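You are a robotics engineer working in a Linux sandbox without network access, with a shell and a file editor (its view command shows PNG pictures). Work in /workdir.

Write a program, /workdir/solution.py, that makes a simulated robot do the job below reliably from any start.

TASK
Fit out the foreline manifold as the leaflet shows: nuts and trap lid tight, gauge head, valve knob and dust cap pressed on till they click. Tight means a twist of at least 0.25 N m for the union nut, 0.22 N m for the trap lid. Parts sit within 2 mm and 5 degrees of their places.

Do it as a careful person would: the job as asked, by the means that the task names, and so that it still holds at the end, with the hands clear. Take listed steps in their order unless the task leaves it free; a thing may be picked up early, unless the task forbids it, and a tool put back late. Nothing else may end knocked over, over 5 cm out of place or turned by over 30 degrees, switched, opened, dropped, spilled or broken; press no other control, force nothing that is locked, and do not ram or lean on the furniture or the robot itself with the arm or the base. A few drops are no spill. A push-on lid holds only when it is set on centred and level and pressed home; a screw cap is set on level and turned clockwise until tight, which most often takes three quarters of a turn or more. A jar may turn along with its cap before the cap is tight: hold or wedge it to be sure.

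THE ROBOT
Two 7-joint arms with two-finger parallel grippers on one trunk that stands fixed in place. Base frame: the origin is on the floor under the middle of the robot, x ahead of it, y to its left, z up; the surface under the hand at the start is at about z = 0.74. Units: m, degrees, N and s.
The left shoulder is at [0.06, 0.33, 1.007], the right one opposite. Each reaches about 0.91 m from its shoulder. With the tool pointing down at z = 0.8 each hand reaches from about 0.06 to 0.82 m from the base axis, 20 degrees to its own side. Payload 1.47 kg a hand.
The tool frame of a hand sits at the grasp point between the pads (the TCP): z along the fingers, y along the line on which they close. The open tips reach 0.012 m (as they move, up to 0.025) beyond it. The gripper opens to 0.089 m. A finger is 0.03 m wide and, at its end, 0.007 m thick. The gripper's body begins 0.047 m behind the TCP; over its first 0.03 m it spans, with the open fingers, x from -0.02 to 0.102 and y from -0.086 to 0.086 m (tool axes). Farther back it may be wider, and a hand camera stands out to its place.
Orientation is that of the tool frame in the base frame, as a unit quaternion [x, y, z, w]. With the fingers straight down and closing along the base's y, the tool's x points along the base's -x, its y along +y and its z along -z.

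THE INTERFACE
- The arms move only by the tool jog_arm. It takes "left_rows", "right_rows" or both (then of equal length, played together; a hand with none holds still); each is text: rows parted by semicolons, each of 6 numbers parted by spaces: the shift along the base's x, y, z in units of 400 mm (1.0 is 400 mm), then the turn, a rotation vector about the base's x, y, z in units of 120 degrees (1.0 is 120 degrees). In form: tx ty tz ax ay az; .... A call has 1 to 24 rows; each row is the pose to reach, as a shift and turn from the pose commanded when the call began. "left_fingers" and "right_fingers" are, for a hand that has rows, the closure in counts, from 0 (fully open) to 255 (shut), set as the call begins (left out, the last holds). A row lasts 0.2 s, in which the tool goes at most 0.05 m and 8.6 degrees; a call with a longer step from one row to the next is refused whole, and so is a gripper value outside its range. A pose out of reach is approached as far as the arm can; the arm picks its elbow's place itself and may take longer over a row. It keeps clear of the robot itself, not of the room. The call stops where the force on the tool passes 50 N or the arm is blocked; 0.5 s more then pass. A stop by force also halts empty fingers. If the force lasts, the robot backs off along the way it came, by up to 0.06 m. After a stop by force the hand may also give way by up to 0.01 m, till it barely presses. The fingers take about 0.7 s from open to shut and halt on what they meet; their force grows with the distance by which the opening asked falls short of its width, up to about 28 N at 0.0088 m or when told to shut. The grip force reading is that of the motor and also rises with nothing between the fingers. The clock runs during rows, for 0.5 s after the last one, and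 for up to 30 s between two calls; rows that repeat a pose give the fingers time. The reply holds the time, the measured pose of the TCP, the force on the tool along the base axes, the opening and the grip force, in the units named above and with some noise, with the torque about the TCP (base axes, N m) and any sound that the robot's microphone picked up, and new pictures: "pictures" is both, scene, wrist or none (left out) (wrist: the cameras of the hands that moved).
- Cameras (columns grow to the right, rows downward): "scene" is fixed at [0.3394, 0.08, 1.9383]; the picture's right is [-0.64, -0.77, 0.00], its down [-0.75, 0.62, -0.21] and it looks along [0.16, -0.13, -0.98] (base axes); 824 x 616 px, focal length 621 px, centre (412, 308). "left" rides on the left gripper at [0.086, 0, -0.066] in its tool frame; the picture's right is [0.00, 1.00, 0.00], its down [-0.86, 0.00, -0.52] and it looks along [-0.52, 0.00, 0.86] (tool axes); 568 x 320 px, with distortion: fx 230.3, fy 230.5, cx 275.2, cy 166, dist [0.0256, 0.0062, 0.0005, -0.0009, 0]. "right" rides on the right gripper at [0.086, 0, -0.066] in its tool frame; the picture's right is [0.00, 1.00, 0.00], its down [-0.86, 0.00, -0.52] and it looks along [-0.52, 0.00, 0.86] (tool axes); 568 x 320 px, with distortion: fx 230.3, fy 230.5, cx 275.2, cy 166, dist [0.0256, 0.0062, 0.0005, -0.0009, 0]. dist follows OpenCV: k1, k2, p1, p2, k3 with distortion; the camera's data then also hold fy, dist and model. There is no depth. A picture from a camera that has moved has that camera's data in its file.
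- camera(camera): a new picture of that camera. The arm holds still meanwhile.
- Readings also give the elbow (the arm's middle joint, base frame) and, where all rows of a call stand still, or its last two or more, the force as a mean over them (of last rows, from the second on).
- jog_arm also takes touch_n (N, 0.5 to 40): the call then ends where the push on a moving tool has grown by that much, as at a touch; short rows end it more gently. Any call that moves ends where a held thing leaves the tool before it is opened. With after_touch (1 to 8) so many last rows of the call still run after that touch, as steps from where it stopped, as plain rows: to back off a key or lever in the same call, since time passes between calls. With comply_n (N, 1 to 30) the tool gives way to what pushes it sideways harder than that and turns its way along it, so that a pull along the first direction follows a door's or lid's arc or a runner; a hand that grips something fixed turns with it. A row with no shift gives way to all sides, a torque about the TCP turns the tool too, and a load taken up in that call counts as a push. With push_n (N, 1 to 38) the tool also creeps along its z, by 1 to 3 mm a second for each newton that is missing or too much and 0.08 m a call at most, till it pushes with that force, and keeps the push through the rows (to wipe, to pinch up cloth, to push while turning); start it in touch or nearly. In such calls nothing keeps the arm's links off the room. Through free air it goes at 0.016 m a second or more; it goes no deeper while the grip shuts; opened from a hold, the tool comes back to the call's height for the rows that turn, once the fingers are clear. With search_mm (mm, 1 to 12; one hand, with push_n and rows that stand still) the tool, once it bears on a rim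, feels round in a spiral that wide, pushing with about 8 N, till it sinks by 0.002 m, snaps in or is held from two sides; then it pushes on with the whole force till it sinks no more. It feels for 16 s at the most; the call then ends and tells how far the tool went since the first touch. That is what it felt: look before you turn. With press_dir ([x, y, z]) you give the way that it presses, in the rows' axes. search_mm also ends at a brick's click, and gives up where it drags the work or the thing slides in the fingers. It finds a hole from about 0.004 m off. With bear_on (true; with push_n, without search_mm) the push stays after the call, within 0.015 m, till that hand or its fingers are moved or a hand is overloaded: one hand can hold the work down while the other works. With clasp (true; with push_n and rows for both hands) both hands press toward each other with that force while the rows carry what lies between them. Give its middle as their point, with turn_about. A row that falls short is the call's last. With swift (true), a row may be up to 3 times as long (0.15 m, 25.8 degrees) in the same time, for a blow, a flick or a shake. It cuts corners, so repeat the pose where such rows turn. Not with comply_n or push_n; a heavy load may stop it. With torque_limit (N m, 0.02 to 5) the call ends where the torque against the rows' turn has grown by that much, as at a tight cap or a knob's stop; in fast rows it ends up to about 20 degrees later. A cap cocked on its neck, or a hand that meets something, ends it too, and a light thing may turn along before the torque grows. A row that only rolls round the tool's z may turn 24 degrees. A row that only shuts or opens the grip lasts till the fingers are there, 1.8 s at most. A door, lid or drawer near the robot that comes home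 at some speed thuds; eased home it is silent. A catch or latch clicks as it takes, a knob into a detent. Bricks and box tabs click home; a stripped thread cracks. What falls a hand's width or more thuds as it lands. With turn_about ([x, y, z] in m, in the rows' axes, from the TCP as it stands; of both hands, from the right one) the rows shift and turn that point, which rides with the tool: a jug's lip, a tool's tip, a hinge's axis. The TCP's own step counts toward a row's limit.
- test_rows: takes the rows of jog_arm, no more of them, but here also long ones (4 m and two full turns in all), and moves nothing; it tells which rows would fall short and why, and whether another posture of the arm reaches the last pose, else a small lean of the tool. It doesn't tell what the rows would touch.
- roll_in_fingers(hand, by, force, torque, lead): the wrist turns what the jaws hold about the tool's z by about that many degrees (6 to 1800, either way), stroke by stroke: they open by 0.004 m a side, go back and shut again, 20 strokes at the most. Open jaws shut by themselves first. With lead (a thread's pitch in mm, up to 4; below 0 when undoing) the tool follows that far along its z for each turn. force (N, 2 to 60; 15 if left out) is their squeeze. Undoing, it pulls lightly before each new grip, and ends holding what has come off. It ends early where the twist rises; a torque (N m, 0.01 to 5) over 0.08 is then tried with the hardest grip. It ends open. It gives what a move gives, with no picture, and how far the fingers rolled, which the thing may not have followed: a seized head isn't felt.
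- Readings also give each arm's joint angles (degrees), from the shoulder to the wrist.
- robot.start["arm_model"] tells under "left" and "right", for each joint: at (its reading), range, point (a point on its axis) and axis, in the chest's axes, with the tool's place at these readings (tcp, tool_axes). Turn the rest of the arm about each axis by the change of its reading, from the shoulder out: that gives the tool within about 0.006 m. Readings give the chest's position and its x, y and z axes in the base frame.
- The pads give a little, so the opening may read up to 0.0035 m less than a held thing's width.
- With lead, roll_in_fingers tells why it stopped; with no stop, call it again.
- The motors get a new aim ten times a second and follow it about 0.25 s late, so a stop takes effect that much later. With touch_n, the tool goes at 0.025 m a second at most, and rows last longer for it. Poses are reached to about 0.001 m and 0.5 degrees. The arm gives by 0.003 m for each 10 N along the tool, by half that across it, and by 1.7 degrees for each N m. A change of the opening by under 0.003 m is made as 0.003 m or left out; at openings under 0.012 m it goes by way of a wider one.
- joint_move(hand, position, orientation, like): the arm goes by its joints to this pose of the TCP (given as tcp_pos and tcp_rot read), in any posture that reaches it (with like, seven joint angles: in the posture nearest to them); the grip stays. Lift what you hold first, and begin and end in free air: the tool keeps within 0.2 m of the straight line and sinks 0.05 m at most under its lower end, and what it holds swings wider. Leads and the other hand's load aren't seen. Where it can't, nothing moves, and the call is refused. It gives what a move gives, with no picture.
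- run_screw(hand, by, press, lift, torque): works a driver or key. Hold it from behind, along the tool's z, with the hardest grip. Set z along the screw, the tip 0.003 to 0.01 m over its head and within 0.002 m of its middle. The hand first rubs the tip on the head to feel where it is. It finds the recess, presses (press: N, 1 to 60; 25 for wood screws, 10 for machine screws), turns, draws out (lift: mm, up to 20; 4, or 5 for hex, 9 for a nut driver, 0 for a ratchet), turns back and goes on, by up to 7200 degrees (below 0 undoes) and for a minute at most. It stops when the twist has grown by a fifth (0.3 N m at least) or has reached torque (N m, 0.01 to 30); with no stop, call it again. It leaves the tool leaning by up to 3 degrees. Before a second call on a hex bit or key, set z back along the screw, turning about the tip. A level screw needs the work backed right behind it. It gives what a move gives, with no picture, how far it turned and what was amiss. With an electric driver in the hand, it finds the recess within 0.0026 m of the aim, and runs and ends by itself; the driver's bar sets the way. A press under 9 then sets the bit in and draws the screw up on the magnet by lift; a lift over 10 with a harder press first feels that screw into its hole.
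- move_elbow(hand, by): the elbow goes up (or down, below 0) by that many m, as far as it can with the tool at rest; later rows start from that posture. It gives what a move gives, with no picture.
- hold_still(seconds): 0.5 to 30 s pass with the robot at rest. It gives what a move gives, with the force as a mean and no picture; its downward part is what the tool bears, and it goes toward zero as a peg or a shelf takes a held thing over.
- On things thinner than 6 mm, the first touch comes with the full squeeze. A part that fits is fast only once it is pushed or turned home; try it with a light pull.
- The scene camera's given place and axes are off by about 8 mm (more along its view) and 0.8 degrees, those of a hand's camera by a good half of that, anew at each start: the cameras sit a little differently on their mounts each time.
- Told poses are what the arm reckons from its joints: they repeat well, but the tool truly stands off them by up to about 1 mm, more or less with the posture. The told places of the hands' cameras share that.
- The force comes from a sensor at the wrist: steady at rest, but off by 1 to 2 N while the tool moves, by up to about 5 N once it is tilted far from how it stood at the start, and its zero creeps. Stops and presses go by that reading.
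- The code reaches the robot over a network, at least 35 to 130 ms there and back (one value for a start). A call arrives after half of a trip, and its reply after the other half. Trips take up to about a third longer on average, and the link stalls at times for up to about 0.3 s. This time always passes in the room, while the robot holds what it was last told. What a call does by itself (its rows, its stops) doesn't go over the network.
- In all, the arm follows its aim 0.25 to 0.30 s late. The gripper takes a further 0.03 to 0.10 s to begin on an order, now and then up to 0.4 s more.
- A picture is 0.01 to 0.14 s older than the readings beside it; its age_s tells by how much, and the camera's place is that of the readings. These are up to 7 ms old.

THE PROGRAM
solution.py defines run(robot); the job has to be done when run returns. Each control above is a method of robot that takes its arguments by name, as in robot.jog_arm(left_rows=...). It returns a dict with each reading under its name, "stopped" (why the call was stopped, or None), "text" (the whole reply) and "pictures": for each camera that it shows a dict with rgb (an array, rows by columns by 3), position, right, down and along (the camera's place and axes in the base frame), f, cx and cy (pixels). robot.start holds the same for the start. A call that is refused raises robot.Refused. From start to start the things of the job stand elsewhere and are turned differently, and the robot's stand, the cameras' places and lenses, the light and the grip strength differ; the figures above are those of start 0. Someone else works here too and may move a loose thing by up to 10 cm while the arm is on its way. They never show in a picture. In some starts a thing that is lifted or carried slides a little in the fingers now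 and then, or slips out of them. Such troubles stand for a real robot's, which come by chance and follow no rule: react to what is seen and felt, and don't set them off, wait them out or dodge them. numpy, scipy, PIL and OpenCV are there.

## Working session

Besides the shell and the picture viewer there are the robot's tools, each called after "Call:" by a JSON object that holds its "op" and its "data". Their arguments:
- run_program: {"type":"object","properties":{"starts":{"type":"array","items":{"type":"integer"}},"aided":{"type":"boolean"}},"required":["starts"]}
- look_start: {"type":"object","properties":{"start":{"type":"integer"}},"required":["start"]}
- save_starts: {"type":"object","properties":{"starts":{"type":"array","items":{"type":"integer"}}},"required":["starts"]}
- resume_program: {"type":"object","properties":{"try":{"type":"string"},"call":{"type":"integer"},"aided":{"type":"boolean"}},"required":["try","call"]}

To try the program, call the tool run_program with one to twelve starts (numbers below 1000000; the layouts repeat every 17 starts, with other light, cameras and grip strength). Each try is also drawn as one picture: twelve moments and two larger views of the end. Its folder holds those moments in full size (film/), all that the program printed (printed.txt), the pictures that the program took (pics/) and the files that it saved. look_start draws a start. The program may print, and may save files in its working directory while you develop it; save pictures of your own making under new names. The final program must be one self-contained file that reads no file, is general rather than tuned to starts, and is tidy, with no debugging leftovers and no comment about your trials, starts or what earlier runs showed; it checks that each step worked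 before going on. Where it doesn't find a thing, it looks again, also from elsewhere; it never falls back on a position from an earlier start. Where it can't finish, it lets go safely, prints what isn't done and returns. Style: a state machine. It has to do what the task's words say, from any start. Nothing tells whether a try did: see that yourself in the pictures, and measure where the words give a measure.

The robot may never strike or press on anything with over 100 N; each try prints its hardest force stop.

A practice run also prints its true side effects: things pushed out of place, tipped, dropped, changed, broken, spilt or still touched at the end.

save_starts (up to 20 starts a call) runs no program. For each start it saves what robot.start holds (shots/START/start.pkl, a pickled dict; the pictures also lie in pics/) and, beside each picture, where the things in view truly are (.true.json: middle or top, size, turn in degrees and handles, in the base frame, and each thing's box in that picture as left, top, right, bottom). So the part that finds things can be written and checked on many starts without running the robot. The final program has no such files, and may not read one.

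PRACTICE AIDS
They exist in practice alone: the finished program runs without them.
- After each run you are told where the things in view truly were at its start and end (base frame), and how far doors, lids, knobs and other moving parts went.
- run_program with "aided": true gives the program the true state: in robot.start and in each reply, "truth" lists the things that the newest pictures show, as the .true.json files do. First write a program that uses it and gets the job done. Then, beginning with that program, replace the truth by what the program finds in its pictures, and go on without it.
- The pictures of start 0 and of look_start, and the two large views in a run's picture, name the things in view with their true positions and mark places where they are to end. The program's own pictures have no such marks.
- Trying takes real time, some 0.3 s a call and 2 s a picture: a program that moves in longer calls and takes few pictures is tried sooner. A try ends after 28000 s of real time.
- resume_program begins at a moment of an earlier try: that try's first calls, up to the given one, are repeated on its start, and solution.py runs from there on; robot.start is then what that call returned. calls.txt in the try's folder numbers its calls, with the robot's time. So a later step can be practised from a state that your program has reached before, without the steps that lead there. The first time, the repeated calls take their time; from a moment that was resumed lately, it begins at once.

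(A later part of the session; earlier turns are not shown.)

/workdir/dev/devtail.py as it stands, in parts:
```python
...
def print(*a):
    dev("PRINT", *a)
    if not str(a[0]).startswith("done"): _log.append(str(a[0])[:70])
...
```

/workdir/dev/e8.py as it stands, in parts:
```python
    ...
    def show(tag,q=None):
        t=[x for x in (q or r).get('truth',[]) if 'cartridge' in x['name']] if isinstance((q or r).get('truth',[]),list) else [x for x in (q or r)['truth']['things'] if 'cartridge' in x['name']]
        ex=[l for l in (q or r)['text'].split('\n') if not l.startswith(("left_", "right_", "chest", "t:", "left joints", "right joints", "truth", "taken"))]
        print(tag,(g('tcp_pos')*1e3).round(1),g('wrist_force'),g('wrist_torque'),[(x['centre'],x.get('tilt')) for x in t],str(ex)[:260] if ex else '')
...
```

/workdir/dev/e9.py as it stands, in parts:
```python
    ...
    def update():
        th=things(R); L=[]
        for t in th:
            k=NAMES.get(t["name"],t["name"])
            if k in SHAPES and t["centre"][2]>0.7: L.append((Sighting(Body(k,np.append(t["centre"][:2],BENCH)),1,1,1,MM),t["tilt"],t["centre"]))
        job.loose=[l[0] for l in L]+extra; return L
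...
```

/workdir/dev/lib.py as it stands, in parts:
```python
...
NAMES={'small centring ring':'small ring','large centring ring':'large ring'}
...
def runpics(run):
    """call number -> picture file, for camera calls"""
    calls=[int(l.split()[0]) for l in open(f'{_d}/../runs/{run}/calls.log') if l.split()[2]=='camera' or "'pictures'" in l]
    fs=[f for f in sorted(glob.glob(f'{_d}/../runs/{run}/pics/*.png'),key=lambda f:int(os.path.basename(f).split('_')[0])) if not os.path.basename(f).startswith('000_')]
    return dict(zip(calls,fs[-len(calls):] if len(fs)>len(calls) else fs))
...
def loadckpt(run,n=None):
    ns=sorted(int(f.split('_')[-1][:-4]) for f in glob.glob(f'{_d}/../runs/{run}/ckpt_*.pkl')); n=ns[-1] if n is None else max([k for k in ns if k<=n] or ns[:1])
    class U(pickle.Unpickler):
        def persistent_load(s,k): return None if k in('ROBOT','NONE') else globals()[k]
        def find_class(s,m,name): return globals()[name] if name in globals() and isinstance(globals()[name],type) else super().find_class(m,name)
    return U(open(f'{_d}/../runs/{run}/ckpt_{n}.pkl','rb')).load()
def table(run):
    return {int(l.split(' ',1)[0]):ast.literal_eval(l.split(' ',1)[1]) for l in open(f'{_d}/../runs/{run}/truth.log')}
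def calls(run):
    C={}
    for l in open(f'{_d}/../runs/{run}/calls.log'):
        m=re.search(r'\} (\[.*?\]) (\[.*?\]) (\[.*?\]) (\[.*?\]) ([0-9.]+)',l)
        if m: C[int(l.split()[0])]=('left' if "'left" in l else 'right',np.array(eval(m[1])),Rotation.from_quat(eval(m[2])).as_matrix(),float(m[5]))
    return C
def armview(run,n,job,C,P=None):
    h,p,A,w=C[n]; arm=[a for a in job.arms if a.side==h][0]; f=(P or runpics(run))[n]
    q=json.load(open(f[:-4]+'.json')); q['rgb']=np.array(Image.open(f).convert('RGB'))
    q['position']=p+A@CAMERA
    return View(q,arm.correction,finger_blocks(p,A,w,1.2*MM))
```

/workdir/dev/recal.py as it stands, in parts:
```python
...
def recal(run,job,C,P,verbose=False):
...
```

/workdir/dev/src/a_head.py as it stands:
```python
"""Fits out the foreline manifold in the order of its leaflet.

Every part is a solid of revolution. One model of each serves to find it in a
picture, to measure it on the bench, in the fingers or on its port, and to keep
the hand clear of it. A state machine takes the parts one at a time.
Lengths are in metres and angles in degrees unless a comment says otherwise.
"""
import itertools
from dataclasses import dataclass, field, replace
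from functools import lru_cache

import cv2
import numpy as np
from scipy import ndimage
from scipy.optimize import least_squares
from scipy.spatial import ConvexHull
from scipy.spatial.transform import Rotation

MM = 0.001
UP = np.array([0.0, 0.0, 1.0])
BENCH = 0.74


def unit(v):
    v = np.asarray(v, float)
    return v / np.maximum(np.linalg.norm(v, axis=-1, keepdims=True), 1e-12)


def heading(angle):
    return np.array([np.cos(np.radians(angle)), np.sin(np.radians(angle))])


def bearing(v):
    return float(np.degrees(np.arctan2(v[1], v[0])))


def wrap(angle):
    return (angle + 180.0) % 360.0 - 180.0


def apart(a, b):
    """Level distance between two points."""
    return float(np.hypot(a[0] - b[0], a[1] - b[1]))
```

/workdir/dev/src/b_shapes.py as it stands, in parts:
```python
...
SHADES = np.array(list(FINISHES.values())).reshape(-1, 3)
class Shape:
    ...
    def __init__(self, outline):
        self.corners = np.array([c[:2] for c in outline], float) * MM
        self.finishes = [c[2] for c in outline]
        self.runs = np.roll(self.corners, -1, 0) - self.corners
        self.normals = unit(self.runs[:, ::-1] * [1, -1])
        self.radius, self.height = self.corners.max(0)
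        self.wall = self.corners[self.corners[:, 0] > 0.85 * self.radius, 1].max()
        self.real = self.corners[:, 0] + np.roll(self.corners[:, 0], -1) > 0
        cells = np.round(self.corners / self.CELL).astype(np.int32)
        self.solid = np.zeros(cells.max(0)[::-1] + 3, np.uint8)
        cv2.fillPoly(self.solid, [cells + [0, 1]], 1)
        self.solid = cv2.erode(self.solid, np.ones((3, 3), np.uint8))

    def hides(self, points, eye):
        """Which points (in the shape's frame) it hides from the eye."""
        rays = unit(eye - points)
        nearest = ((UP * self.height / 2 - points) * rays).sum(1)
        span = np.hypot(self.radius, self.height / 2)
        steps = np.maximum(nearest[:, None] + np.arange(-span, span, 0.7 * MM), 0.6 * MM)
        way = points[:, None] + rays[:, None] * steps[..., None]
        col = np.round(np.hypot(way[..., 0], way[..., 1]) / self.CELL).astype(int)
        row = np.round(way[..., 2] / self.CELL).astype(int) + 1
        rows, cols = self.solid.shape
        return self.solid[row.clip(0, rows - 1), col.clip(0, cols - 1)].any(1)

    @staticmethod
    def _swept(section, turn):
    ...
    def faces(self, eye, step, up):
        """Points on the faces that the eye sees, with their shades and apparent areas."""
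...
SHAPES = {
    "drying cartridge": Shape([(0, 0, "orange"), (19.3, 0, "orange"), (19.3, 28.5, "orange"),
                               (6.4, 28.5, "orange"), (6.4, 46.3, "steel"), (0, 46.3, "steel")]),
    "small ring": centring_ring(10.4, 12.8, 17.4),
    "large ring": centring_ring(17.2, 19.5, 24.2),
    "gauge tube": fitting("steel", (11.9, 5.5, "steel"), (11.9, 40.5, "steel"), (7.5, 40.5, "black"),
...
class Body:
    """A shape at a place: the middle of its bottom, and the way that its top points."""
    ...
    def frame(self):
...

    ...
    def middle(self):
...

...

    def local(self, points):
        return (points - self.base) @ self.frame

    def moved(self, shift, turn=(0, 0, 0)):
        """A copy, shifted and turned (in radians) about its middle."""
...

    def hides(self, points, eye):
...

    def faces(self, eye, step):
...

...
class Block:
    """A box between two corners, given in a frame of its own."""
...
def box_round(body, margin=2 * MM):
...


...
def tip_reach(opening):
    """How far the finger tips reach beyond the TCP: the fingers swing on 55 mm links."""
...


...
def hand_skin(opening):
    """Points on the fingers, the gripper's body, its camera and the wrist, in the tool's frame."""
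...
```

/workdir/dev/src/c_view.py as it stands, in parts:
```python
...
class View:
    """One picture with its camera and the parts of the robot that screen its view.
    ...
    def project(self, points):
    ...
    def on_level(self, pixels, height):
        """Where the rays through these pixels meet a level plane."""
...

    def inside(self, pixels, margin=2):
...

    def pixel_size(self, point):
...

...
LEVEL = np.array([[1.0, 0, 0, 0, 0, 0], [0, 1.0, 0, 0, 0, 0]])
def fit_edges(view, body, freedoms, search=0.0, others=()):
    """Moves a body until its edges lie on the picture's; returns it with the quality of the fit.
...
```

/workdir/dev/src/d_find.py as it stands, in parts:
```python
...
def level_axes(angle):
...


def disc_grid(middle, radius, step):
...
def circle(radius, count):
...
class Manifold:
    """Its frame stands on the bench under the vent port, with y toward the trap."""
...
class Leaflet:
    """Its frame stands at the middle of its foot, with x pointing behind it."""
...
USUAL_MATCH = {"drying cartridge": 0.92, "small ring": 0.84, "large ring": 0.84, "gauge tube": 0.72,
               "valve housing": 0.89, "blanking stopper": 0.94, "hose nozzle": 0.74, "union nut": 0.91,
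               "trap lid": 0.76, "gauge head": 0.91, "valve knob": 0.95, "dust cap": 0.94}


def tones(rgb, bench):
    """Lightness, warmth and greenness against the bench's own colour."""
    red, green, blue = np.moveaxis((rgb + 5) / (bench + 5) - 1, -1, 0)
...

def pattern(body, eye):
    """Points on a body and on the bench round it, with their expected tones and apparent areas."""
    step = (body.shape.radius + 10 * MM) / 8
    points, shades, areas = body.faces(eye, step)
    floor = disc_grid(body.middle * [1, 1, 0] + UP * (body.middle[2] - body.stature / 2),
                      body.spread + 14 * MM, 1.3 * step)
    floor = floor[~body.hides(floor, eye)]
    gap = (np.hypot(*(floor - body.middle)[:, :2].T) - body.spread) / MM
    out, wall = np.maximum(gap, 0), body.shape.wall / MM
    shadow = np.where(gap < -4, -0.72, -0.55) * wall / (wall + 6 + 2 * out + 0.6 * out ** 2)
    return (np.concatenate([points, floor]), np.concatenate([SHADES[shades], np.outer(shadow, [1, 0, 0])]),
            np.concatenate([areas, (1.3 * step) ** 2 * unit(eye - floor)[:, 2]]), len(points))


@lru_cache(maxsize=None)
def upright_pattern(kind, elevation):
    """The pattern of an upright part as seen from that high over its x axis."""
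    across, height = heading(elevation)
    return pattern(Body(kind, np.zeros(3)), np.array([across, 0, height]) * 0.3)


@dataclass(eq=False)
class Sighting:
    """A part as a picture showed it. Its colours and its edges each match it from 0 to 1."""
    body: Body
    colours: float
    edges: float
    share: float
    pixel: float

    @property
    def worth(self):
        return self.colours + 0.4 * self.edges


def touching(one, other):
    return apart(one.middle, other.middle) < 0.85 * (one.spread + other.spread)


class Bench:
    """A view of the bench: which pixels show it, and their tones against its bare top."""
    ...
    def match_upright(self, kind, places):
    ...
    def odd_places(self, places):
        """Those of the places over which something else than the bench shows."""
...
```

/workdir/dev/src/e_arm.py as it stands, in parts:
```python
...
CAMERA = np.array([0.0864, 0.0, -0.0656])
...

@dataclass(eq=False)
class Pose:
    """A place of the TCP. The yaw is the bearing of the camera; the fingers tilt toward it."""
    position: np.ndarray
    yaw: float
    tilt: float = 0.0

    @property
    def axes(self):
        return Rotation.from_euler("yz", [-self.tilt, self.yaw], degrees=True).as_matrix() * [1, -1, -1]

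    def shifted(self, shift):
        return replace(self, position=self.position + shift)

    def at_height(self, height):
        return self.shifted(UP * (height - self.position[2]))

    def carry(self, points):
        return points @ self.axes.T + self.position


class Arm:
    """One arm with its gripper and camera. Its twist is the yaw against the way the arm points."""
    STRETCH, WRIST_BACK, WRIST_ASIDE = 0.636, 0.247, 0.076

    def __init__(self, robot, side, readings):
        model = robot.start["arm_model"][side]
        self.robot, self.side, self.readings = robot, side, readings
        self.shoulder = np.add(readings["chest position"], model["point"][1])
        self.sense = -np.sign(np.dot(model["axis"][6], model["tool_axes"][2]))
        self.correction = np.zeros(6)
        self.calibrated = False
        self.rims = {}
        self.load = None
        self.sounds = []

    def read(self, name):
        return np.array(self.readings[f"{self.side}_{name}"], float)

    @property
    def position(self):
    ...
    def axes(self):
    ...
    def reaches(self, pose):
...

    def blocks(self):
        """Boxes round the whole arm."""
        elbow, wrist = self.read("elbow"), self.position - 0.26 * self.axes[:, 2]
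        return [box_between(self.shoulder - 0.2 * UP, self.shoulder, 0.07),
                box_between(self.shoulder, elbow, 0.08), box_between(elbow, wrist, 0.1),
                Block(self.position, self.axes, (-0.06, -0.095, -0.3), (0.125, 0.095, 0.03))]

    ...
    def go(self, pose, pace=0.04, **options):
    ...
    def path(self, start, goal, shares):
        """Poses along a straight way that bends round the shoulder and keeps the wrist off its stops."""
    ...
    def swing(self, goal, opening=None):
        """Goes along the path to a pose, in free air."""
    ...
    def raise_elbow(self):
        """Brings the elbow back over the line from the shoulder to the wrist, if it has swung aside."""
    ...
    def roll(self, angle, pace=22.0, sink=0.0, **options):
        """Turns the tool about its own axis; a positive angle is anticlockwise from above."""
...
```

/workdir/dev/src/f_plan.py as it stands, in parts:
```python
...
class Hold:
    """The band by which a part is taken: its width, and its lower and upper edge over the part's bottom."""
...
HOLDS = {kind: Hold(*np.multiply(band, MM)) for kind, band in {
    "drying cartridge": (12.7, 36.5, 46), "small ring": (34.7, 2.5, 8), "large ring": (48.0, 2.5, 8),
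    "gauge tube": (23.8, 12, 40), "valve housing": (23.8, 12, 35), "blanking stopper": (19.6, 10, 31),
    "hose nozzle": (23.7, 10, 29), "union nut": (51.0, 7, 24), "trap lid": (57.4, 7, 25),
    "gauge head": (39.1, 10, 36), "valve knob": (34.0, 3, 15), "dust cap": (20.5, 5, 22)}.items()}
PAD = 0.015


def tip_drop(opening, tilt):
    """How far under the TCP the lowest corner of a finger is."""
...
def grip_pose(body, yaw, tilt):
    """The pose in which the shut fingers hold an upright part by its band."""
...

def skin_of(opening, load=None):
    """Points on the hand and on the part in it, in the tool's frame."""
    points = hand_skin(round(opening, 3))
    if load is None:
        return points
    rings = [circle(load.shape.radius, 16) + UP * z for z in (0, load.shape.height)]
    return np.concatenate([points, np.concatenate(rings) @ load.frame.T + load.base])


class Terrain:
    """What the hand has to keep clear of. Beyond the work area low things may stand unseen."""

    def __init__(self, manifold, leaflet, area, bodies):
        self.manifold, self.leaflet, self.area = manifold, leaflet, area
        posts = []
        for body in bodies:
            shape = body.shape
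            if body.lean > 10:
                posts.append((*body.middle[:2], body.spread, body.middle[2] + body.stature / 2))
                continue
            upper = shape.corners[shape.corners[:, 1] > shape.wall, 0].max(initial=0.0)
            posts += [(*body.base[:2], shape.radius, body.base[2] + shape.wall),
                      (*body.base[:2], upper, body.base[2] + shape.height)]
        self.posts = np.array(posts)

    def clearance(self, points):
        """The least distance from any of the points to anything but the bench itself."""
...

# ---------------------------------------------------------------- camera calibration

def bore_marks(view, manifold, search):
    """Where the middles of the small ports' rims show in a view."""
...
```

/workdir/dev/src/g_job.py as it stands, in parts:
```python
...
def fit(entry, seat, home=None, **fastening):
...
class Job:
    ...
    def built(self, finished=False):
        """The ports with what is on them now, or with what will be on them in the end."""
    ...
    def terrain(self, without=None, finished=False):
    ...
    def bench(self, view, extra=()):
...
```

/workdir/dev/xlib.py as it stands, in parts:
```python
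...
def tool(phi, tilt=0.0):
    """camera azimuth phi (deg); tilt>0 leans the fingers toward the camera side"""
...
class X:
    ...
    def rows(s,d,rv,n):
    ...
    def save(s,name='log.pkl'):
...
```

```bash
cd /workdir/dev; cat > mklooks.py <<'E'
from lib import *
from recal import recal
out=[]
for run in sys.argv[1:]:
    T,C,P,job=table(run),calls(run),runpics(run),loadckpt(run); recal(run,job,C,P); first=loadckpt(run,0)
    for l in open(f'../runs/{run}/log.txt'):
        if ' STATE ' in l: state=l.split()[3]
        if ' SEEN ' in l and state in('approach','search'):
            n=int(l.split()[0])
            if n not in C or n not in P or 'scene' in P[n]: continue
            j=loadckpt(run,n); v=armview(run,n,job,C,P); v.rgb=v.rgb.astype(np.uint8); d=dict(v.__dict__); d['screens']=[s.__dict__ for s in v.screens]
            true=[(NAMES.get(t[0],t[0]),np.array(t[1]),t[2]) for t in T.get(n,[]) if t[1][2]<0.78]
            out.append(dict(run=run,n=n,state=state,view=d,true=true,man=job.manifold.__dict__,leaf=job.leaflet.__dict__,built=[(b.kind,b.base) for b in j.built()],tcp=C[n][1]))
pickle.dump(out,open('/tmp/looks.pkl','wb')); print(len(out))
E
python mklooks.py 016_start{0,1,2,3,4,9,10,14}
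cat > t14.py <<'E'
from lib import *
def mk(d):
    v=View.__new__(View); v.__dict__.update(d); v.rgb=v.rgb.astype(np.float32); v.screens=[Block(**s) for s in d['screens']]; return v
def setup(o):
    v=mk(o['view']); m=Manifold(**o['man']); l=Leaflet(**o['leaf'])
    def zone(p):
        q=(p-m.origin)@level_axes(m.angle); return (np.abs(q[...,0]-0.01)<0.34)&(np.abs(q[...,1])<0.56)
    B=Bench(v,zone,m.blocks()+l.blocks()+[box_round(Body(*b)) for b in o['built']])
    pl=disc_grid(o['tcp']*[1,1,0]+UP*BENCH,0.13 if o['state']=='approach' else 0.22,4*MM); pl=pl[zone(pl)&v.inside(v.project(pl))]
    return v,B,pl
if __name__=='__main__':
    D=pickle.load(open('/tmp/looks.pkl','rb'))[int(sys.argv[1])::2]; rows=[]; t0=time.time()
    for i,o in enumerate(D):
        v,B,pl=setup(o); odd=B.odd_places(pl)
        for kind in USUAL_MATCH:
            cands=[(t[1]*[1,1,0]+UP*BENCH,'true') for t in o['true'] if t[0]==kind and t[2]<5 and np.linalg.norm(pl-t[1]*[1,1,0]-UP*BENCH,axis=1).min()<0.004]
            if len(odd):
                c=B.match_upright(kind,odd)[0]; left=np.flatnonzero(c>0.1); k=0
                while len(left) and k<3:
                    b=odd[left[c[left].argmax()]]; left=left[np.linalg.norm(odd[left]-b,axis=1)>0.025]; k+=1; near=disc_grid(b,3*MM,MM); cands.append((near[B.match_upright(kind,near)[0].argmax()],'guess'))
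            for p,how in cands:
                b,e=fit_edges(v,Body(kind,p),LEVEL*2*MM,4*MM); c,sh=B.match_upright(kind,b.base[None]); near=min(o['true'],key=lambda t:apart(t[1],b.base),default=None)
                d=apart(near[1],b.base) if near else 9
                rows.append((o['run'][9:],o['n'],kind,how,c[0]/USUAL_MATCH[kind],e,sh[0],v.pixel_size(p)*1e3,near[0] if d<0.035 else None,d,b.base))
    pickle.dump(rows,open(f'/tmp/st{sys.argv[1]}.pkl','wb')); print(len(rows),time.time()-t0)
E
export OMP_NUM_THREADS=1; python t14.py 0 & python t14.py 1; wait
```

```text
304
3286 129.00191974639893
3344 132.15461206436157
```

```bash
cd /workdir/dev; cat > t15.py <<'E'
from lib import *
R=pickle.load(open('/tmp/st0.pkl','rb'))+pickle.load(open('/tmp/st1.pkl','rb'))
ex=pickle.load(open('extra.pkl','rb')); 
im=Image.new('RGB',(1200,900),'white'); D=ImageDraw.Draw(im)
for i,kind in enumerate(USUAL_MATCH):
    x0,y0=i%4*300+20,i//4*300+285; D.text((x0+5,y0-280),kind,fill=0); D.rectangle([x0,y0-270,x0+270,y0],outline=0)
    for k in (0.2,0.4,0.6,0.8): D.line([x0,y0-k/0.9*270,x0+270,y0-k/0.9*270],fill=(220,220,220))
    for k in (0.25,0.5,0.75,1): D.line([x0+k/1.2*270,y0,x0+k/1.2*270,y0-270],fill=(220,220,220))
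    for r in R:
        if r[2]!=kind or r[6]<0.5: continue
        near,d=r[8],r[9]
        if near is None or near!=kind:
            e=ex[int(r[0])%17]; e=e if isinstance(e,dict) else dict(zip(('trap lid','dust cap'),e))
            for k,p in e.items():
                if p is not None and apart(p,r[10])<min(d,0.035): near,d=k,apart(p,r[10])
        good=near==kind and d<0.005
        if good and r[3]=='guess' and kind not in('trap lid','dust cap'): continue
        col=(0,150,0) if good else (255,160,0) if near==kind else (120,120,255) if near else (255,0,0)
        x,y=x0+max(r[4],0)/1.2*270,y0-r[5]/0.9*270; s=2 if r[7]<0.85 else 1; D.ellipse([x-s,y-s,x+s,y+s],fill=col)
im.save('/tmp/a.png'); print(ex[0])
E
python t15.py
```

```text
Traceback (most recent call last):
  File "/workdir/dev/t15.py", line 13, in <module>
    e=ex[int(r[0])%17]; e=e if isinstance(e,dict) else dict(zip(('trap lid','dust cap'),e))
      ~~^^^^^^^^^^^^^^
KeyError: 0
```

View /tmp/a.png

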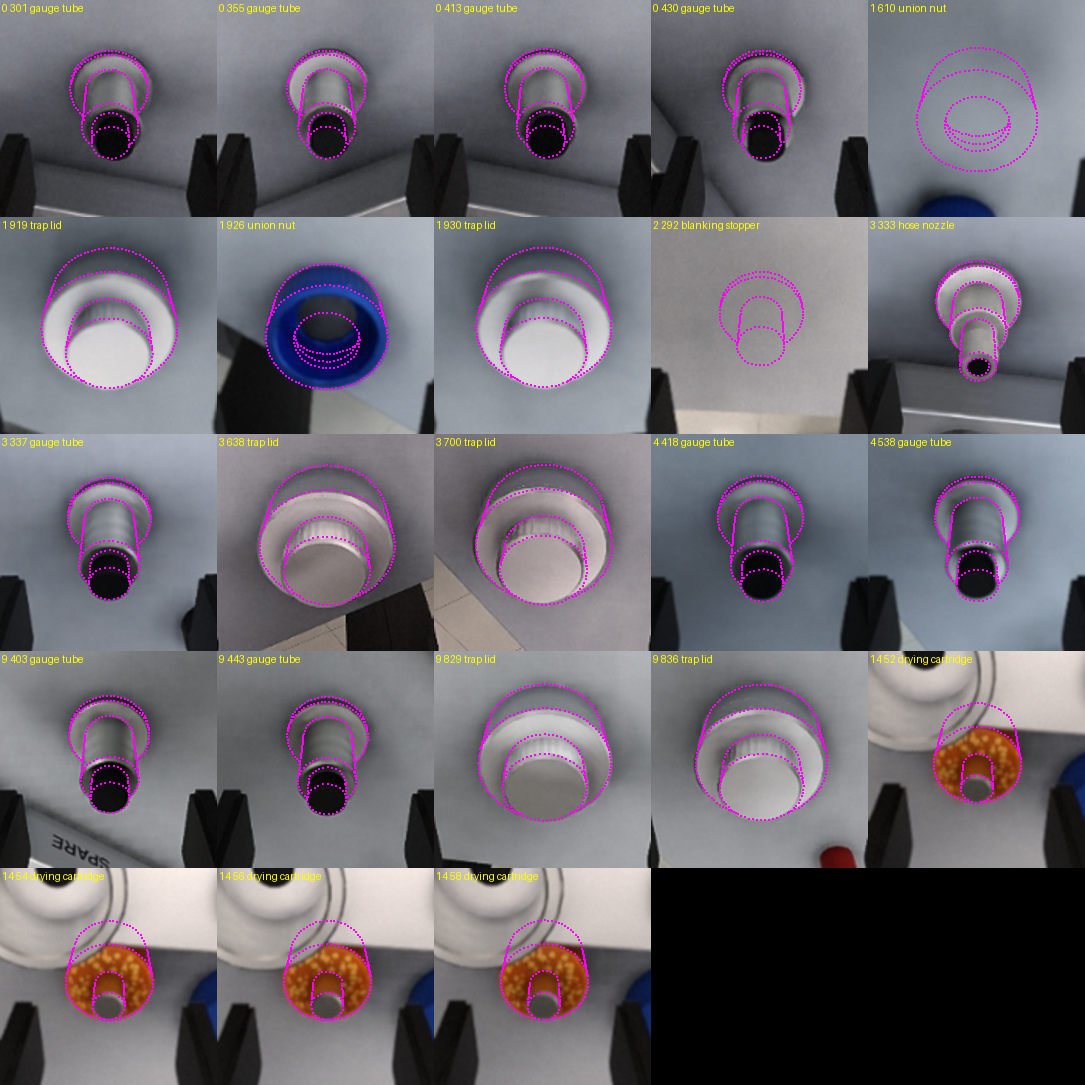

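```bash
cd /workdir/dev; python - <<'E'
import pickle
ex=pickle.load(open('extra.pkl','rb')); print(list(ex.items())[:2])
s=open('t15.py').read()
s=s.replace("e=ex[int(r[0])%17]; e=e if isinstance(e,dict) else dict(zip(('trap lid','dust cap'),e))","e={k[1] if isinstance(k[1],str) else k[0]:v for k,v in ex.items() if int(r[0])%17 in k}").replace("; print(ex[0])","")
open('t15.py','w').write(s)
E
python t15.py && echo ok
```

```text
[((0, 'trap lid'), array([ 0.56294258, -0.16464861,  0.74      ])), ((0, 'dust cap'), array([ 0.58139851, -0.52988039,  0.74      ]))]
ok
```

View /tmp/a.png

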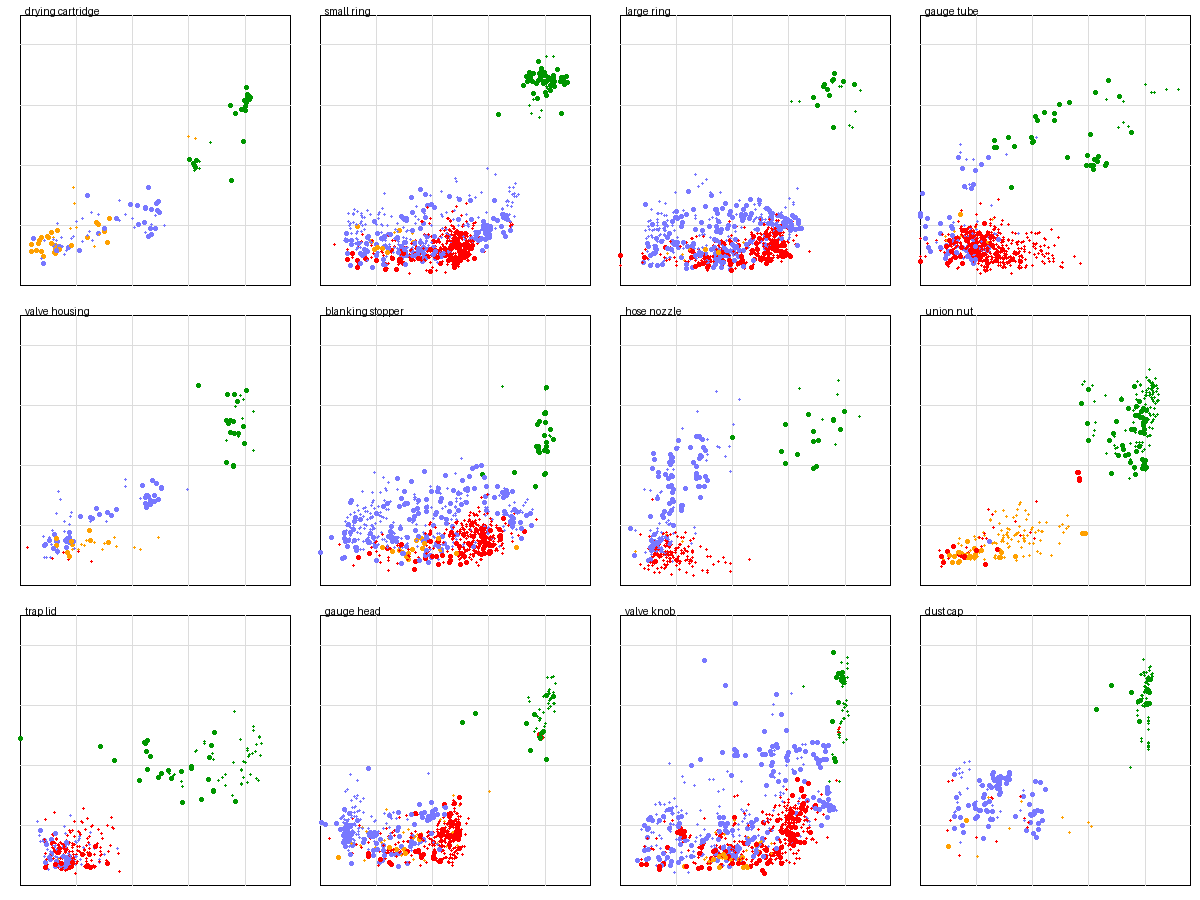

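```bash
cd /workdir/dev; cp -r src src_v1
python - <<'E'
def sub(path,pairs):
    s=open(path).read()
    for a,b in pairs:
        assert s.count(a)==1,(path,a[:60],s.count(a)); s=s.replace(a,b)
    open(path,'w').write(s)
sub('src/b_shapes.py',[
('''        self.solid = cv2.erode(self.solid, np.ones((3, 3), np.uint8))
''','''        self.solid = cv2.erode(self.solid, np.ones((3, 3), np.uint8))

    @cached_property
    def rests(self):
        """The leans, other than upright, at which it can lie on a level top."""
        weight = self.solid @ np.arange(self.solid.shape[1])
        centre = np.array([0, np.average(np.arange(len(weight)), weights=weight) * self.CELL])
        both = np.concatenate([self.corners, self.corners * [-1, 1]])
        hull, leans = both[ConvexHull(both).vertices], []
        for corner, run in zip(hull, np.roll(hull, -1, 0) - hull):
            length = np.linalg.norm(run)
            if length > 0.01 and -2 * MM < (centre - corner) @ run / length < length + 2 * MM:
                leans.append(round(bearing(run)) % 360)
        return sorted(lean for lean in leans if 0 < lean <= 180)
'''),
('''    @property
    def stature(self):
        """How high it stands as it lies."""
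        upright = abs(self.axis[2])
        return self.shape.height * upright + 2 * self.shape.radius * np.sqrt(max(0.0, 1 - upright ** 2))
''','''    @property
    def upright(self):
        return self.lean < 45

    @property
    def lying(self):
        return 45 <= self.lean < 170

    @property
    def top(self):
        return self.base[2] + self.extent(UP)

    @property
    def foot(self):
        """The point under its middle, at the level of its lowest point."""
        return np.append(self.middle[:2], self.base[2] - self.extent(-UP))
'''),
('''    def local(self, points):
''','''    def extent(self, way):
        """How far it reaches from the middle of its bottom along a direction."""
        along = float(self.axis @ way)
        return float((self.shape.corners @ [np.sqrt(max(0.0, 1 - along ** 2)), along]).max())

    def local(self, points):
'''),
('''@dataclass
class Block:''','''def resting(kind, spot, lean=0.0, toward=0.0):
    """A part that rests on a spot with its top leaning toward a bearing."""
    height, across = heading(lean)
    body = Body(kind, np.zeros(3), np.append(across * heading(toward), height))
    return body.moved(spot - body.foot)


@dataclass
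class Block:'''),
])
sub('src/a_head.py',[('from functools import lru_cache','from functools import cached_property, lru_cache')])
s=open('src/d_find.py').read(); i=s.index('def pattern(body, eye):')
s=s[:i].replace('''"valve knob": 0.95, "dust cap": 0.94}
''','''"valve knob": 0.95, "dust cap": 0.94}
SHINY = ("gauge tube", "hose nozzle", "trap lid")
REVERSIBLE = ("small ring", "large ring")
CLOSE_PIXEL = 1.3 * MM
''')+'''def pattern(body, eye):
    """Points on a body and on the bench round it, with their expected tones and apparent areas."""
    step = (body.shape.radius + 10 * MM) / 8
    points, shades, areas = body.faces(eye, step)
    floor = disc_grid(body.foot, body.spread + 14 * MM, 1.3 * step)
    floor = floor[~body.hides(floor, eye)]
    if body.lying:
        gap = np.linalg.norm((floor[:, None] - points)[..., :2], axis=2).min(1) / MM - 1
    else:
        gap = (np.hypot(*(floor - body.middle)[:, :2].T) - body.spread) / MM
    out, wall = np.maximum(gap, 0), (body.shape.wall if body.upright else body.shape.radius) / MM
    shadow = np.where(gap < -4, -0.72, -0.55) * wall / (wall + 6 + 2 * out + 0.6 * out ** 2)
    return (np.concatenate([points, floor]), np.concatenate([SHADES[shades], np.outer(shadow, [1, 0, 0])]),
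            np.concatenate([areas, (1.3 * step) ** 2 * unit(eye - floor)[:, 2]]), len(points))


@lru_cache(maxsize=None)
def resting_pattern(kind, lean, toward, elevation):
    """The pattern of a part that rests on the origin, as seen from that high over the x axis."""
    across, height = heading(elevation)
    return pattern(resting(kind, np.zeros(3), lean, toward), np.array([across, 0, height]) * 0.3)


@dataclass(eq=False)
class Sighting:
    """A part as a picture showed it. Its colours and its edges each match it from 0 to 1."""
    body: Body
    colours: float
    edges: float
    share: float
    pixel: float
    expected: bool = False

    @property
    def worth(self):
        return self.colours + 0.4 * self.edges

    @property
    def convincing(self):
        if self.expected:
            return self.share > 0.3 and self.colours > 0.5 and self.edges > 0.28
        return self.share > 0.5 and self.worth > 0.85 and self.edges > (0.33 if self.body.upright else 0.27)


def touching(one, other):
    return apart(one.middle, other.middle) < 0.85 * sum(
        min(body.spread, body.shape.radius) for body in (one, other))


class Bench:
    """A view of the bench: which pixels show it, and their tones against its bare top."""

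    def __init__(self, view, zone, blocks):
        self.view, self.blocks, size = view, blocks, tuple(view.size)
        small = cv2.resize(view.rgb, tuple(view.size // 2), interpolation=cv2.INTER_AREA)
        pixels = np.stack(np.meshgrid(*(np.arange(n) * 2 + 0.5 for n in view.size // 2)), -1)
        floor = view.on_level(pixels, BENCH)
        shown = np.linalg.norm(floor - view.eye, axis=2) < 4 * MM * view.focal[0]
        for block in [*view.screens, *blocks]:
            shown[shown] = ~block.hides(floor[shown], view.eye)
        bare = shown & zone(floor)
        top = np.median(small[bare], 0) if bare.any() else np.full(3, 150.0)
        blur = 0.005 * view.focal[0] / (view.eye[2] - BENCH)
        for spread in (0.28, 0.2, 0.16):
            like = bare * np.exp(-(tones(small, top) ** 2).sum(2) / spread ** 2)
            sums = cv2.resize(np.dstack([small * like[..., None], like]), tuple(view.size // 8),
                              interpolation=cv2.INTER_AREA)
            sums = cv2.resize(cv2.GaussianBlur(sums, (0, 0), blur), small.shape[1::-1])
            top = (sums[..., :3] + 0.01 * top) / (sums[..., 3:] + 0.01)
        shown = cv2.resize(shown.astype(np.uint8), size, interpolation=cv2.INTER_NEAREST)
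        self.shown = np.pad(shown, 1)
        self.tones = np.pad(tones(cv2.GaussianBlur(view.rgb, (0, 0), 0.55), cv2.resize(top, size)),
                            ((1, 1), (1, 1), (0, 0))).astype(np.float32)

    def cells(self, points):
        pixels = np.round(self.view.project(points)).clip(-1, self.view.size).astype(int) + 1
        return pixels[..., 1], pixels[..., 0]

    def match(self, points, expected, areas, count):
        """How much of what shows at these points the expected tones explain, and the share on show."""
        cells = self.cells(points)
        weights, seen = self.shown[cells] * areas, self.tones[cells]
        share = weights[..., :count].sum(-1) / areas[:count].sum()
        both = (np.einsum("...k,...k", seen, expected) * weights).sum(-1)
        model = weights @ (expected ** 2).sum(1) + 1e-12
        picture = ((np.einsum("...k,...k", seen, seen) + 0.003) * weights).sum(-1) + 1e-12
        gain = (both / model).clip(0.7, 1.35)
        return (2 * gain * both - gain ** 2 * model) / picture * np.minimum(1, 0.25 + share), share

    def match_resting(self, kind, places, lean=0, toward=0):
        """The match of a part at many places; its top leans by `toward` from the way to the camera."""
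        sight = self.view.eye - places - UP * SHAPES[kind].height / 2
        across = np.hypot(sight[:, 0], sight[:, 1])
        elevations = np.round(np.degrees(np.arctan2(sight[:, 2], across)) / 8) * 8
        way = sight * [1, 1, 0] / np.maximum(across, 1e-6)[:, None]
        frames = np.stack([way, np.cross(UP, way), np.broadcast_to(UP, way.shape)], 1)
        colours = np.zeros(len(places))
        for elevation in np.unique(elevations):
            some = elevations == elevation
            points, *rest = resting_pattern(kind, lean, toward, elevation)
            colours[some] = self.match(places[some, None] + points @ frames[some], *rest)[0]
        return colours / USUAL_MATCH[kind]

    def share_shown(self, body):
        return float(self.match(*pattern(body, self.view.eye))[1])

    def likeness(self, body, colours):
        """Shiny parts mirror the hand when it is near, so their colours then count for less."""
        near = self.view.pixel_size(body.middle) < CLOSE_PIXEL
        return 0.52 + 0.48 * max(colours, 0) if near and body.kind in SHINY else colours

    def odd_places(self, places):
        """Those of the places over which something else than the bench shows."""
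        odd = (self.shown > 0) & ((np.linalg.norm(self.tones, axis=2) > 0.22) | (self.tones[..., 0] > 0.09))
        probes = np.concatenate([circle(r, 6) + UP * z for r, z in ((0.005, 0.02), (0.014, 0.008))])
        rim = self.cells(places[:, None] + circle(0.05, 12))
        return places[(odd[self.cells(places[:, None] + probes)].sum(1) >= 5) & (odd[rim].sum(1) < 9)]

    def strike_out(self, body):
        pixels = self.view.project(body.edges(self.view.eye, 3 * MM)[0]) + 1
        mask = np.zeros(self.shown.shape, np.uint8)
        cv2.fillConvexPoly(mask, cv2.convexHull(np.round(pixels).astype(np.int32)), 1)
        self.shown[cv2.dilate(mask, np.ones((5, 5), np.uint8)) > 0] = 0

    def sighting(self, body, found=(), expected=False):
        """What the picture makes of a part that is thought to rest about there."""
        others = [s.body for s in found if apart(s.body.base, body.base) < 0.09]
        others += [block for block in self.blocks if block.hides(disc_grid(body.foot, 0.04, 0.02),
                                                                 self.view.eye).any()]
        freedoms, starts = LEVEL * 2 * MM, [body]
        if body.lying:
            freedoms = np.concatenate([freedoms, [[0, 0, 0, 0, 0, 0.1]]])
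            starts = [body.moved(0, UP * turn) for turn in (-0.2, -0.1, 0, 0.1, 0.2)]
        body, edges = max((fit_edges(self.view, start, freedoms, (7 if expected else 4) * MM, others)
                           for start in starts), key=lambda fit: fit[1])
        colours, share = self.match(*pattern(body, self.view.eye))
        return Sighting(body, self.likeness(body, float(colours) / USUAL_MATCH[body.kind]), edges,
                        float(share), self.view.pixel_size(body.base), expected)

    def guesses(self, places, kind, lean):
        """The likeliest ways in which a part rests on these places at a lean, each with its likeness."""
        turns = range(0, 360, 20) if lean % 180 else [0]
        colours, found = np.array([self.match_resting(kind, places, lean, turn) for turn in turns]), []
        while len(found) < (4 if lean else 12) and colours.max() > 0.3:
            way, best = np.unravel_index(colours.argmax(), colours.shape)
            near = disc_grid(places[best], 3 * MM, MM)
            for turn in {turns[way], turns[(way + len(turns) // 2) % len(turns)]}:
                fine = self.match_resting(kind, near, lean, turn)
                body = resting(kind, near[fine.argmax()], lean, turn + bearing(self.view.eye - places[best]))
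                found.append((self.likeness(body, fine.max()), body))
            colours[:, np.linalg.norm(places - places[best], axis=1) < 0.025] = 0
        return found

    def parts(self, places, kinds, upset=(), known=()):
        """The parts that rest on these places, the plainest first.

        Only the upset kinds are also sought lying or upside down. The known parts are expected.
        """
        places, found = self.odd_places(places), []
        guesses = [(self.sighting(body, expected=True).colours, body) for body in known]
        for kind in kinds if len(places) else ():
            for lean in [0] + SHAPES[kind].rests * (kind in upset and kind not in REVERSIBLE):
                guesses += self.guesses(places, kind, lean)
        guesses = sorted((guess for guess in guesses if guess[0] > 0.5), key=lambda guess: -guess[0])
        while guesses:
            plainest, first = guesses[0]
            rivals = [self.sighting(body, found, body in known) for score, body in guesses
                      if touching(body, first) and (score > plainest - 0.2 or body in known)]
            rivals, guesses = [rival for rival in rivals if rival.convincing], guesses[1:]
            if rivals:
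                best = max(rivals, key=lambda rival: rival.worth + 0.04 * rival.expected)
                found.append(best)
                self.strike_out(best.body)
                guesses = [guess for guess in guesses if not touching(guess[1], best.body)]
        return found
'''
open('src/d_find.py','w').write(s)

s=open('src/f_plan.py').read()
i,j=s.index('def skin_of('),s.index('class Terrain:')
s=s[:i]+'''def girth(kind):
    """The longest straight wall of a part, by which it is taken when it is not upright."""
    shape = SHAPES[kind]
    wall = shape.runs[:, 1].argmax()
    radius, low = shape.corners[wall]
    return Hold(2 * radius, low, low + shape.runs[wall, 1])


@lru_cache(maxsize=None)
def pinch(kind, lean, tilts):
    """Where an upset part's bottom has to be in the tool's frame to be held well at these tilts of the tool.

    The lean, at the first tilt, is toward the camera. The pads stay off the bench and off a flange.
    """
    hold, tip = girth(kind), tip_reach(girth(kind).width)
    frames = [Pose(np.zeros(3), 0.0, tilt).axes for tilt in tilts]
    axis = np.array([heading(lean)[1], 0, heading(lean)[0]]) @ frames[0]
    pad = Block(np.zeros(3), np.eye(3), (-PAD, 0, tip - 0.036), (PAD, 1e-6, tip)).skin(3 * MM)
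    band, best = np.outer(np.linspace(hold.low, hold.high, 25), axis), (3 * MM, None)
    for x, back in itertools.product(np.arange(-20, 21) * MM, np.arange(-8, 26) * MM):
        body = Body(kind, np.array([x, 0, tip - back]) - band[12], axis)
        along, line = (pad - body.base) @ axis, body.base + band
        aside = np.linalg.norm(pad - body.base - np.outer(along, axis), axis=1)
        over = min(((pad - body.base) @ frame[2]).min() + body.extent(-frame[2]) for frame in frames)
        flange = hold.low > 0 and ((along < hold.low + 2 * MM) & (aside < body.shape.radius)).any()
        depth = np.minimum(PAD - np.abs(line[:, 0]), tip - line[:, 2]).clip(0, 5 * MM) / (5 * MM)
        worth = depth.mean() * (hold.high - hold.low) + 0.3 * min(over, 5 * MM) - 0.02 * abs(x)
        if over > 2 * MM and not flange and worth > best[0]:
            best = worth, body.base
    return best[1]


def setting_pose(load, spot, yaw, tilt):
    """The pose in which a part in the fingers rests on a spot."""
    pose = Pose(np.zeros(3), yaw, tilt)
    return pose.shifted(spot - pose.holding(load).foot)


def skin_of(opening, load=None):
    """Points on the hand and on the part in it, in the tool's frame."""
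    points = hand_skin(round(opening, 3))
    if load is None:
        return points
    rings = [circle(load.shape.radius, 16) + UP * z for z in (0, load.shape.height)]
    return np.concatenate([points, np.concatenate(rings) @ load.frame.T + load.base])


'''+s[j:]
s=s.replace('''            if body.lean > 10:
                posts.append((*body.middle[:2], body.spread, body.middle[2] + body.stature / 2))
''','''            if not body.upright:
                posts.append((*body.middle[:2], body.spread, body.top))
''')
i,j=s.index('@dataclass(eq=False)\nclass Grip:'),s.index('\n\n# ---------------------------------------------------------------- camera calibration')
s=s[:i]+'''@dataclass(eq=False)
class Grip:
    """A way for an arm to take a part off the bench. To turn the part over, it sets it down at `then`."""
    arm: Arm
    body: Body
    pose: Pose
    width: float
    opening: float
    then: Pose = None
    clearance: float = 0.0
    cost: float = 0.0

    @property
    def above(self):
        """The pose over it with the finger tips higher than any loose part."""
        return self.pose.at_height(BENCH + HOVER + tip_drop(self.opening, self.pose.tilt))

    @property
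    def low_down(self):
        """Whether the tips come so near the bench that they feel for it first."""
        return not self.body.upright or HOLDS[self.body.kind].low < 0.02


def hidden_share(body, pose, terrain):
    """How much of a part the manifold hides from the camera of a hand at this pose."""
    points = body.middle + np.concatenate([circle(body.shape.radius, 8) + UP * z * body.shape.height
                                           for z in (-0.4, 0.2)])
    return float(np.any([block.hides(points, pose.carry(CAMERA)) for block in terrain.screens], 0).mean())


def try_grip(arm, body, terrain, yaw, tilt, *later_tilt):
    """The grip at this yaw and tilt, or None where the arm cannot make it."""
    if body.upright:
        grip = Grip(arm, body, grip_pose(body, yaw, tilt), HOLDS[body.kind].width, 0.0)
    else:
        lean = round(body.lean) * (1 if body.axis[:2] @ heading(yaw) >= 0 else -1)
        base, pose = pinch(body.kind, lean, (round(tilt), *later_tilt)), Pose(body.base, yaw, tilt)
        if base is None:
            return None
        grip = Grip(arm, body, pose.shifted(-pose.axes @ base), girth(body.kind).width, 0.0)
        if later_tilt:
            grip.then = setting_pose(Body(body.kind, base, body.axis @ pose.axes), body.foot, yaw, *later_tilt)
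    wide, turned = 2 * body.shape.radius if grip.low_down else grip.width, [grip.then] * len(later_tilt)
    if not all(arm.reaches(pose.shifted(UP * rise)) for pose in [grip.pose, *turned] for rise in (0, 0.08)):
        return None
    for grip.opening in (wide + 0.016, wide + 0.009):
        lowest = grip.pose.at_height(BENCH + tip_drop(grip.opening, tilt)) if grip.low_down else grip.pose
        grip.clearance = min(terrain.clearance(np.concatenate([pose.carry(skin_of(grip.opening)),
                                                               arm.forearm(pose)]))
                             for pose in [lowest, *turned])
        if grip.clearance > 8 * MM:
            break
    if grip.clearance < 2.5 * MM:
        return None
    grip.cost = (60 * MM / min(grip.clearance, 0.016) + 0.3 * abs(tilt) * (not later_tilt)
                 + max(abs(arm.twist(grip.pose)) - 110, 0) / 12 + abs(wrap(yaw - arm.pose.yaw)) / 120
                 + 1.5 * (grip.opening < wide + 0.012))
    return grip


def grips(arm, body, terrain, tilts):
    """The ways to take a part at the least tilt that allows a good one, the best first."""
    found, aim = [], arm.aim(body.middle)
    for tilt in tilts:
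        twists = wrap(bearing(body.axis) - aim + np.array([0, 180])) if body.lying else np.arange(-140, 141, 10)
        widest = 148 if abs(tilt) <= 10 else 60 if tilt <= 45 else 20
        found += filter(None, (try_grip(arm, body, terrain, aim + twist, tilt)
                               for twist in twists if abs(twist) <= widest))
        if any(grip.clearance > 8 * MM for grip in found):
            break
    return sorted(found, key=lambda grip: grip.cost)


def turning_grips(arm, body, terrain):
    """The ways to turn an upset part toward upright where it lies, by tilting the hand in the arm's plane."""
    found, aim = [], arm.aim(body.middle)
    for sense, turn, least in itertools.product((1, -1), (90, 75), (-10, -20, -30)):
        yaw = bearing(sense * body.axis) if body.lying else aim
        if (abs(wrap(yaw - aim)) < 20 and apart(body.middle, arm.shoulder) > 0.4
                and least + turn <= 65 and (turn == 90 or body.lean - turn < 30)):
            grip = try_grip(arm, body, terrain, yaw, *(least, least + turn)[::sense])
            if grip:
                grip.cost += (90 - turn) / 8
                found.append(grip)
    return sorted(found, key=lambda grip: grip.cost)


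def viewpoints(grip, terrain):
    """Poses from which to look at a part before taking it, the best first.

    The camera measures best across its view, and the fingers centre the part along the other
    way. So a part that is to go straight to its port is best seen from the side.
    """
    arm, found = grip.arm, []
    over = Pose(grip.body.foot + UP * (HOVER + tip_reach(grip.opening)), grip.pose.yaw)
    for turn, rise in itertools.product((90, -90, 0, 45, -45), (0, 0.03, 0.06)):
        pose = replace(over, yaw=over.yaw + turn).shifted(UP * rise)
        if (arm.reaches(pose.shifted(UP * 0.02)) and turn not in [entry[1] for entry in found]
                and terrain.clearance(pose.carry(skin_of(grip.opening))) > 8 * MM):
            askew = abs(turn) / 90 if grip.body.lying else 1 - abs(turn) / 90
            found.append((3 * askew + 30 * rise + 10 * hidden_share(grip.body, pose, terrain)
                          + abs(arm.twist(pose) - arm.wrist_angle) / 200, turn, pose))
    return [entry[2] for entry in sorted(found, key=lambda entry: entry[0])[:2]] + [grip.above]


def travel(arm, goal, terrain, opening=None):
    """Takes the hand to a pose in free air: up as far as need be, across and down."""
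    start = arm.pose
    skin = skin_of(max(arm.opening, opening or 0.0), arm.load)
    skin = skin[skin[:, 2] > (-0.13 if max(start.tilt, goal.tilt) < 30 else -0.3)]
    count = int(apart(start.position, goal.position) / 0.015 + abs(arm.twist(goal) - arm.wrist_angle) / 8
                + abs(goal.tilt - start.tilt) / 8) + 2
    way = np.concatenate([pose.at_height(0.0).carry(skin)
                          for pose in arm.path(start, goal, np.linspace(0, 1, count))])
    height = max(BENCH + 0.06 - way[:, 2].min(), min(start.position[2], goal.position[2]))
    while terrain.clearance(way + UP * height) < (0.016 if arm.load else 0.01) and height < BENCH + 0.33:
        height += 0.008
    if start.position[2] < height - 2 * MM:
        arm.go(start.at_height(height))
    arm.swing(goal.at_height(max(height, goal.position[2])), opening)
    arm.raise_elbow()
    if np.linalg.norm(arm.position - goal.position) > 2 * MM:
        arm.go(goal, 0.03)
'''+s[j:]
s=s.replace("PAD = 0.015\n","PAD = 0.015\nHOVER = 0.062\n")
s=s.replace('''        self.posts = np.array(posts)
''','''        self.posts = np.array(posts)
        self.screens = manifold.blocks()[:1] + [box_round(body, 0) for body in bodies if body.top > BENCH + 0.04]
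''')
open('src/f_plan.py','w').write(s)
sub('src/e_arm.py',[
('''        return points @ self.axes.T + self.position
''','''        return points @ self.axes.T + self.position

    def holding(self, load):
        return Body(load.kind, self.carry(load.base), self.axes @ load.axis)
'''),
('''    def blocks(self):
        """Boxes round the whole arm."""''','''    def forearm(self, pose):
        """Points under the forearm, as low as it can hang at this pose."""
        wrist = pose.position - self.WRIST_BACK * pose.axes[:, 2]
        line = wrist + np.outer(np.linspace(0, 0.5, 12), self.shoulder - wrist)
        side = np.append(heading(self.aim(wrist) + 90), 0)
        return np.concatenate([line - UP * 0.075 + side * k for k in (-0.045, 0, 0.045)])

    def blocks(self):
        """Boxes round the whole arm."""'''),
])
E
python - <<'E'
import sys; sys.path.insert(0,'/workdir/dev')
from lib import *
for k in USUAL_MATCH:
    if k in REVERSIBLE: continue
    t0=time.time(); out=[]
    for lean in SHAPES[k].rests:
        r=''
        for ln,tl in ((lean,(0,)),(lean,(-30,60)),(lean,(-20,55)),(-lean,(60,-30))):
            b=pinch(k,ln,tl); r+='-' if b is None else 'Y'
        out.append((lean,r))
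    print(k,girth(k),out,'%.1f s'%(time.time()-t0))
E
```

```text
drying cartridge Hold(width=np.float64(0.0386), low=np.float64(0.0), high=np.float64(0.0285)) [(90, 'YYYY'), (126, 'YYYY'), (180, 'YYYY')] 1.1 s
gauge tube Hold(width=np.float64(0.0238), low=np.float64(0.0055), high=np.float64(0.0405)) [(103, 'YYYY'), (180, 'Y--Y')] 0.8 s
valve housing Hold(width=np.float64(0.0238), low=np.float64(0.0055), high=np.float64(0.035500000000000004)) [(105, 'YYYY')] 0.4 s
blanking stopper Hold(width=np.float64(0.019600000000000003), low=np.float64(0.0055), high=np.float64(0.031)) [(111, 'YYYY'), (180, '----')] 0.7 s
hose nozzle Hold(width=np.float64(0.0238), low=np.float64(0.0055), high=np.float64(0.028999999999999998)) [(106, 'YYYY'), (180, '---Y')] 0.7 s
union nut Hold(width=np.float64(0.0518), low=np.float64(0.0), high=np.float64(0.024)) [(90, 'YYYY'), (180, 'YYYY')] 0.7 s
trap lid Hold(width=np.float64(0.057600000000000005), low=np.float64(0.0), high=np.float64(0.025500000000000002)) [(90, 'YYYY'), (129, 'YYYY'), (180, 'YYYY')] 1.0 s
gauge head Hold(width=np.float64(0.039200000000000006), low=np.float64(0.0), high=np.float64(0.036000000000000004)) [(90, 'YYYY'), (180, 'YYYY')] 0.7 s
valve knob Hold(width=np.float64(0.034), low=np.float64(0.0), high=np.float64(0.015)) [(90, 'YYYY'), (180, 'YYYY')] 0.7 s
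dust cap Hold(width=np.float64(0.0206), low=np.float64(0.0), high=np.float64(0.022600000000000002)) [(90, 'YYYY'), (180, 'YYYY')] 0.7 s
```

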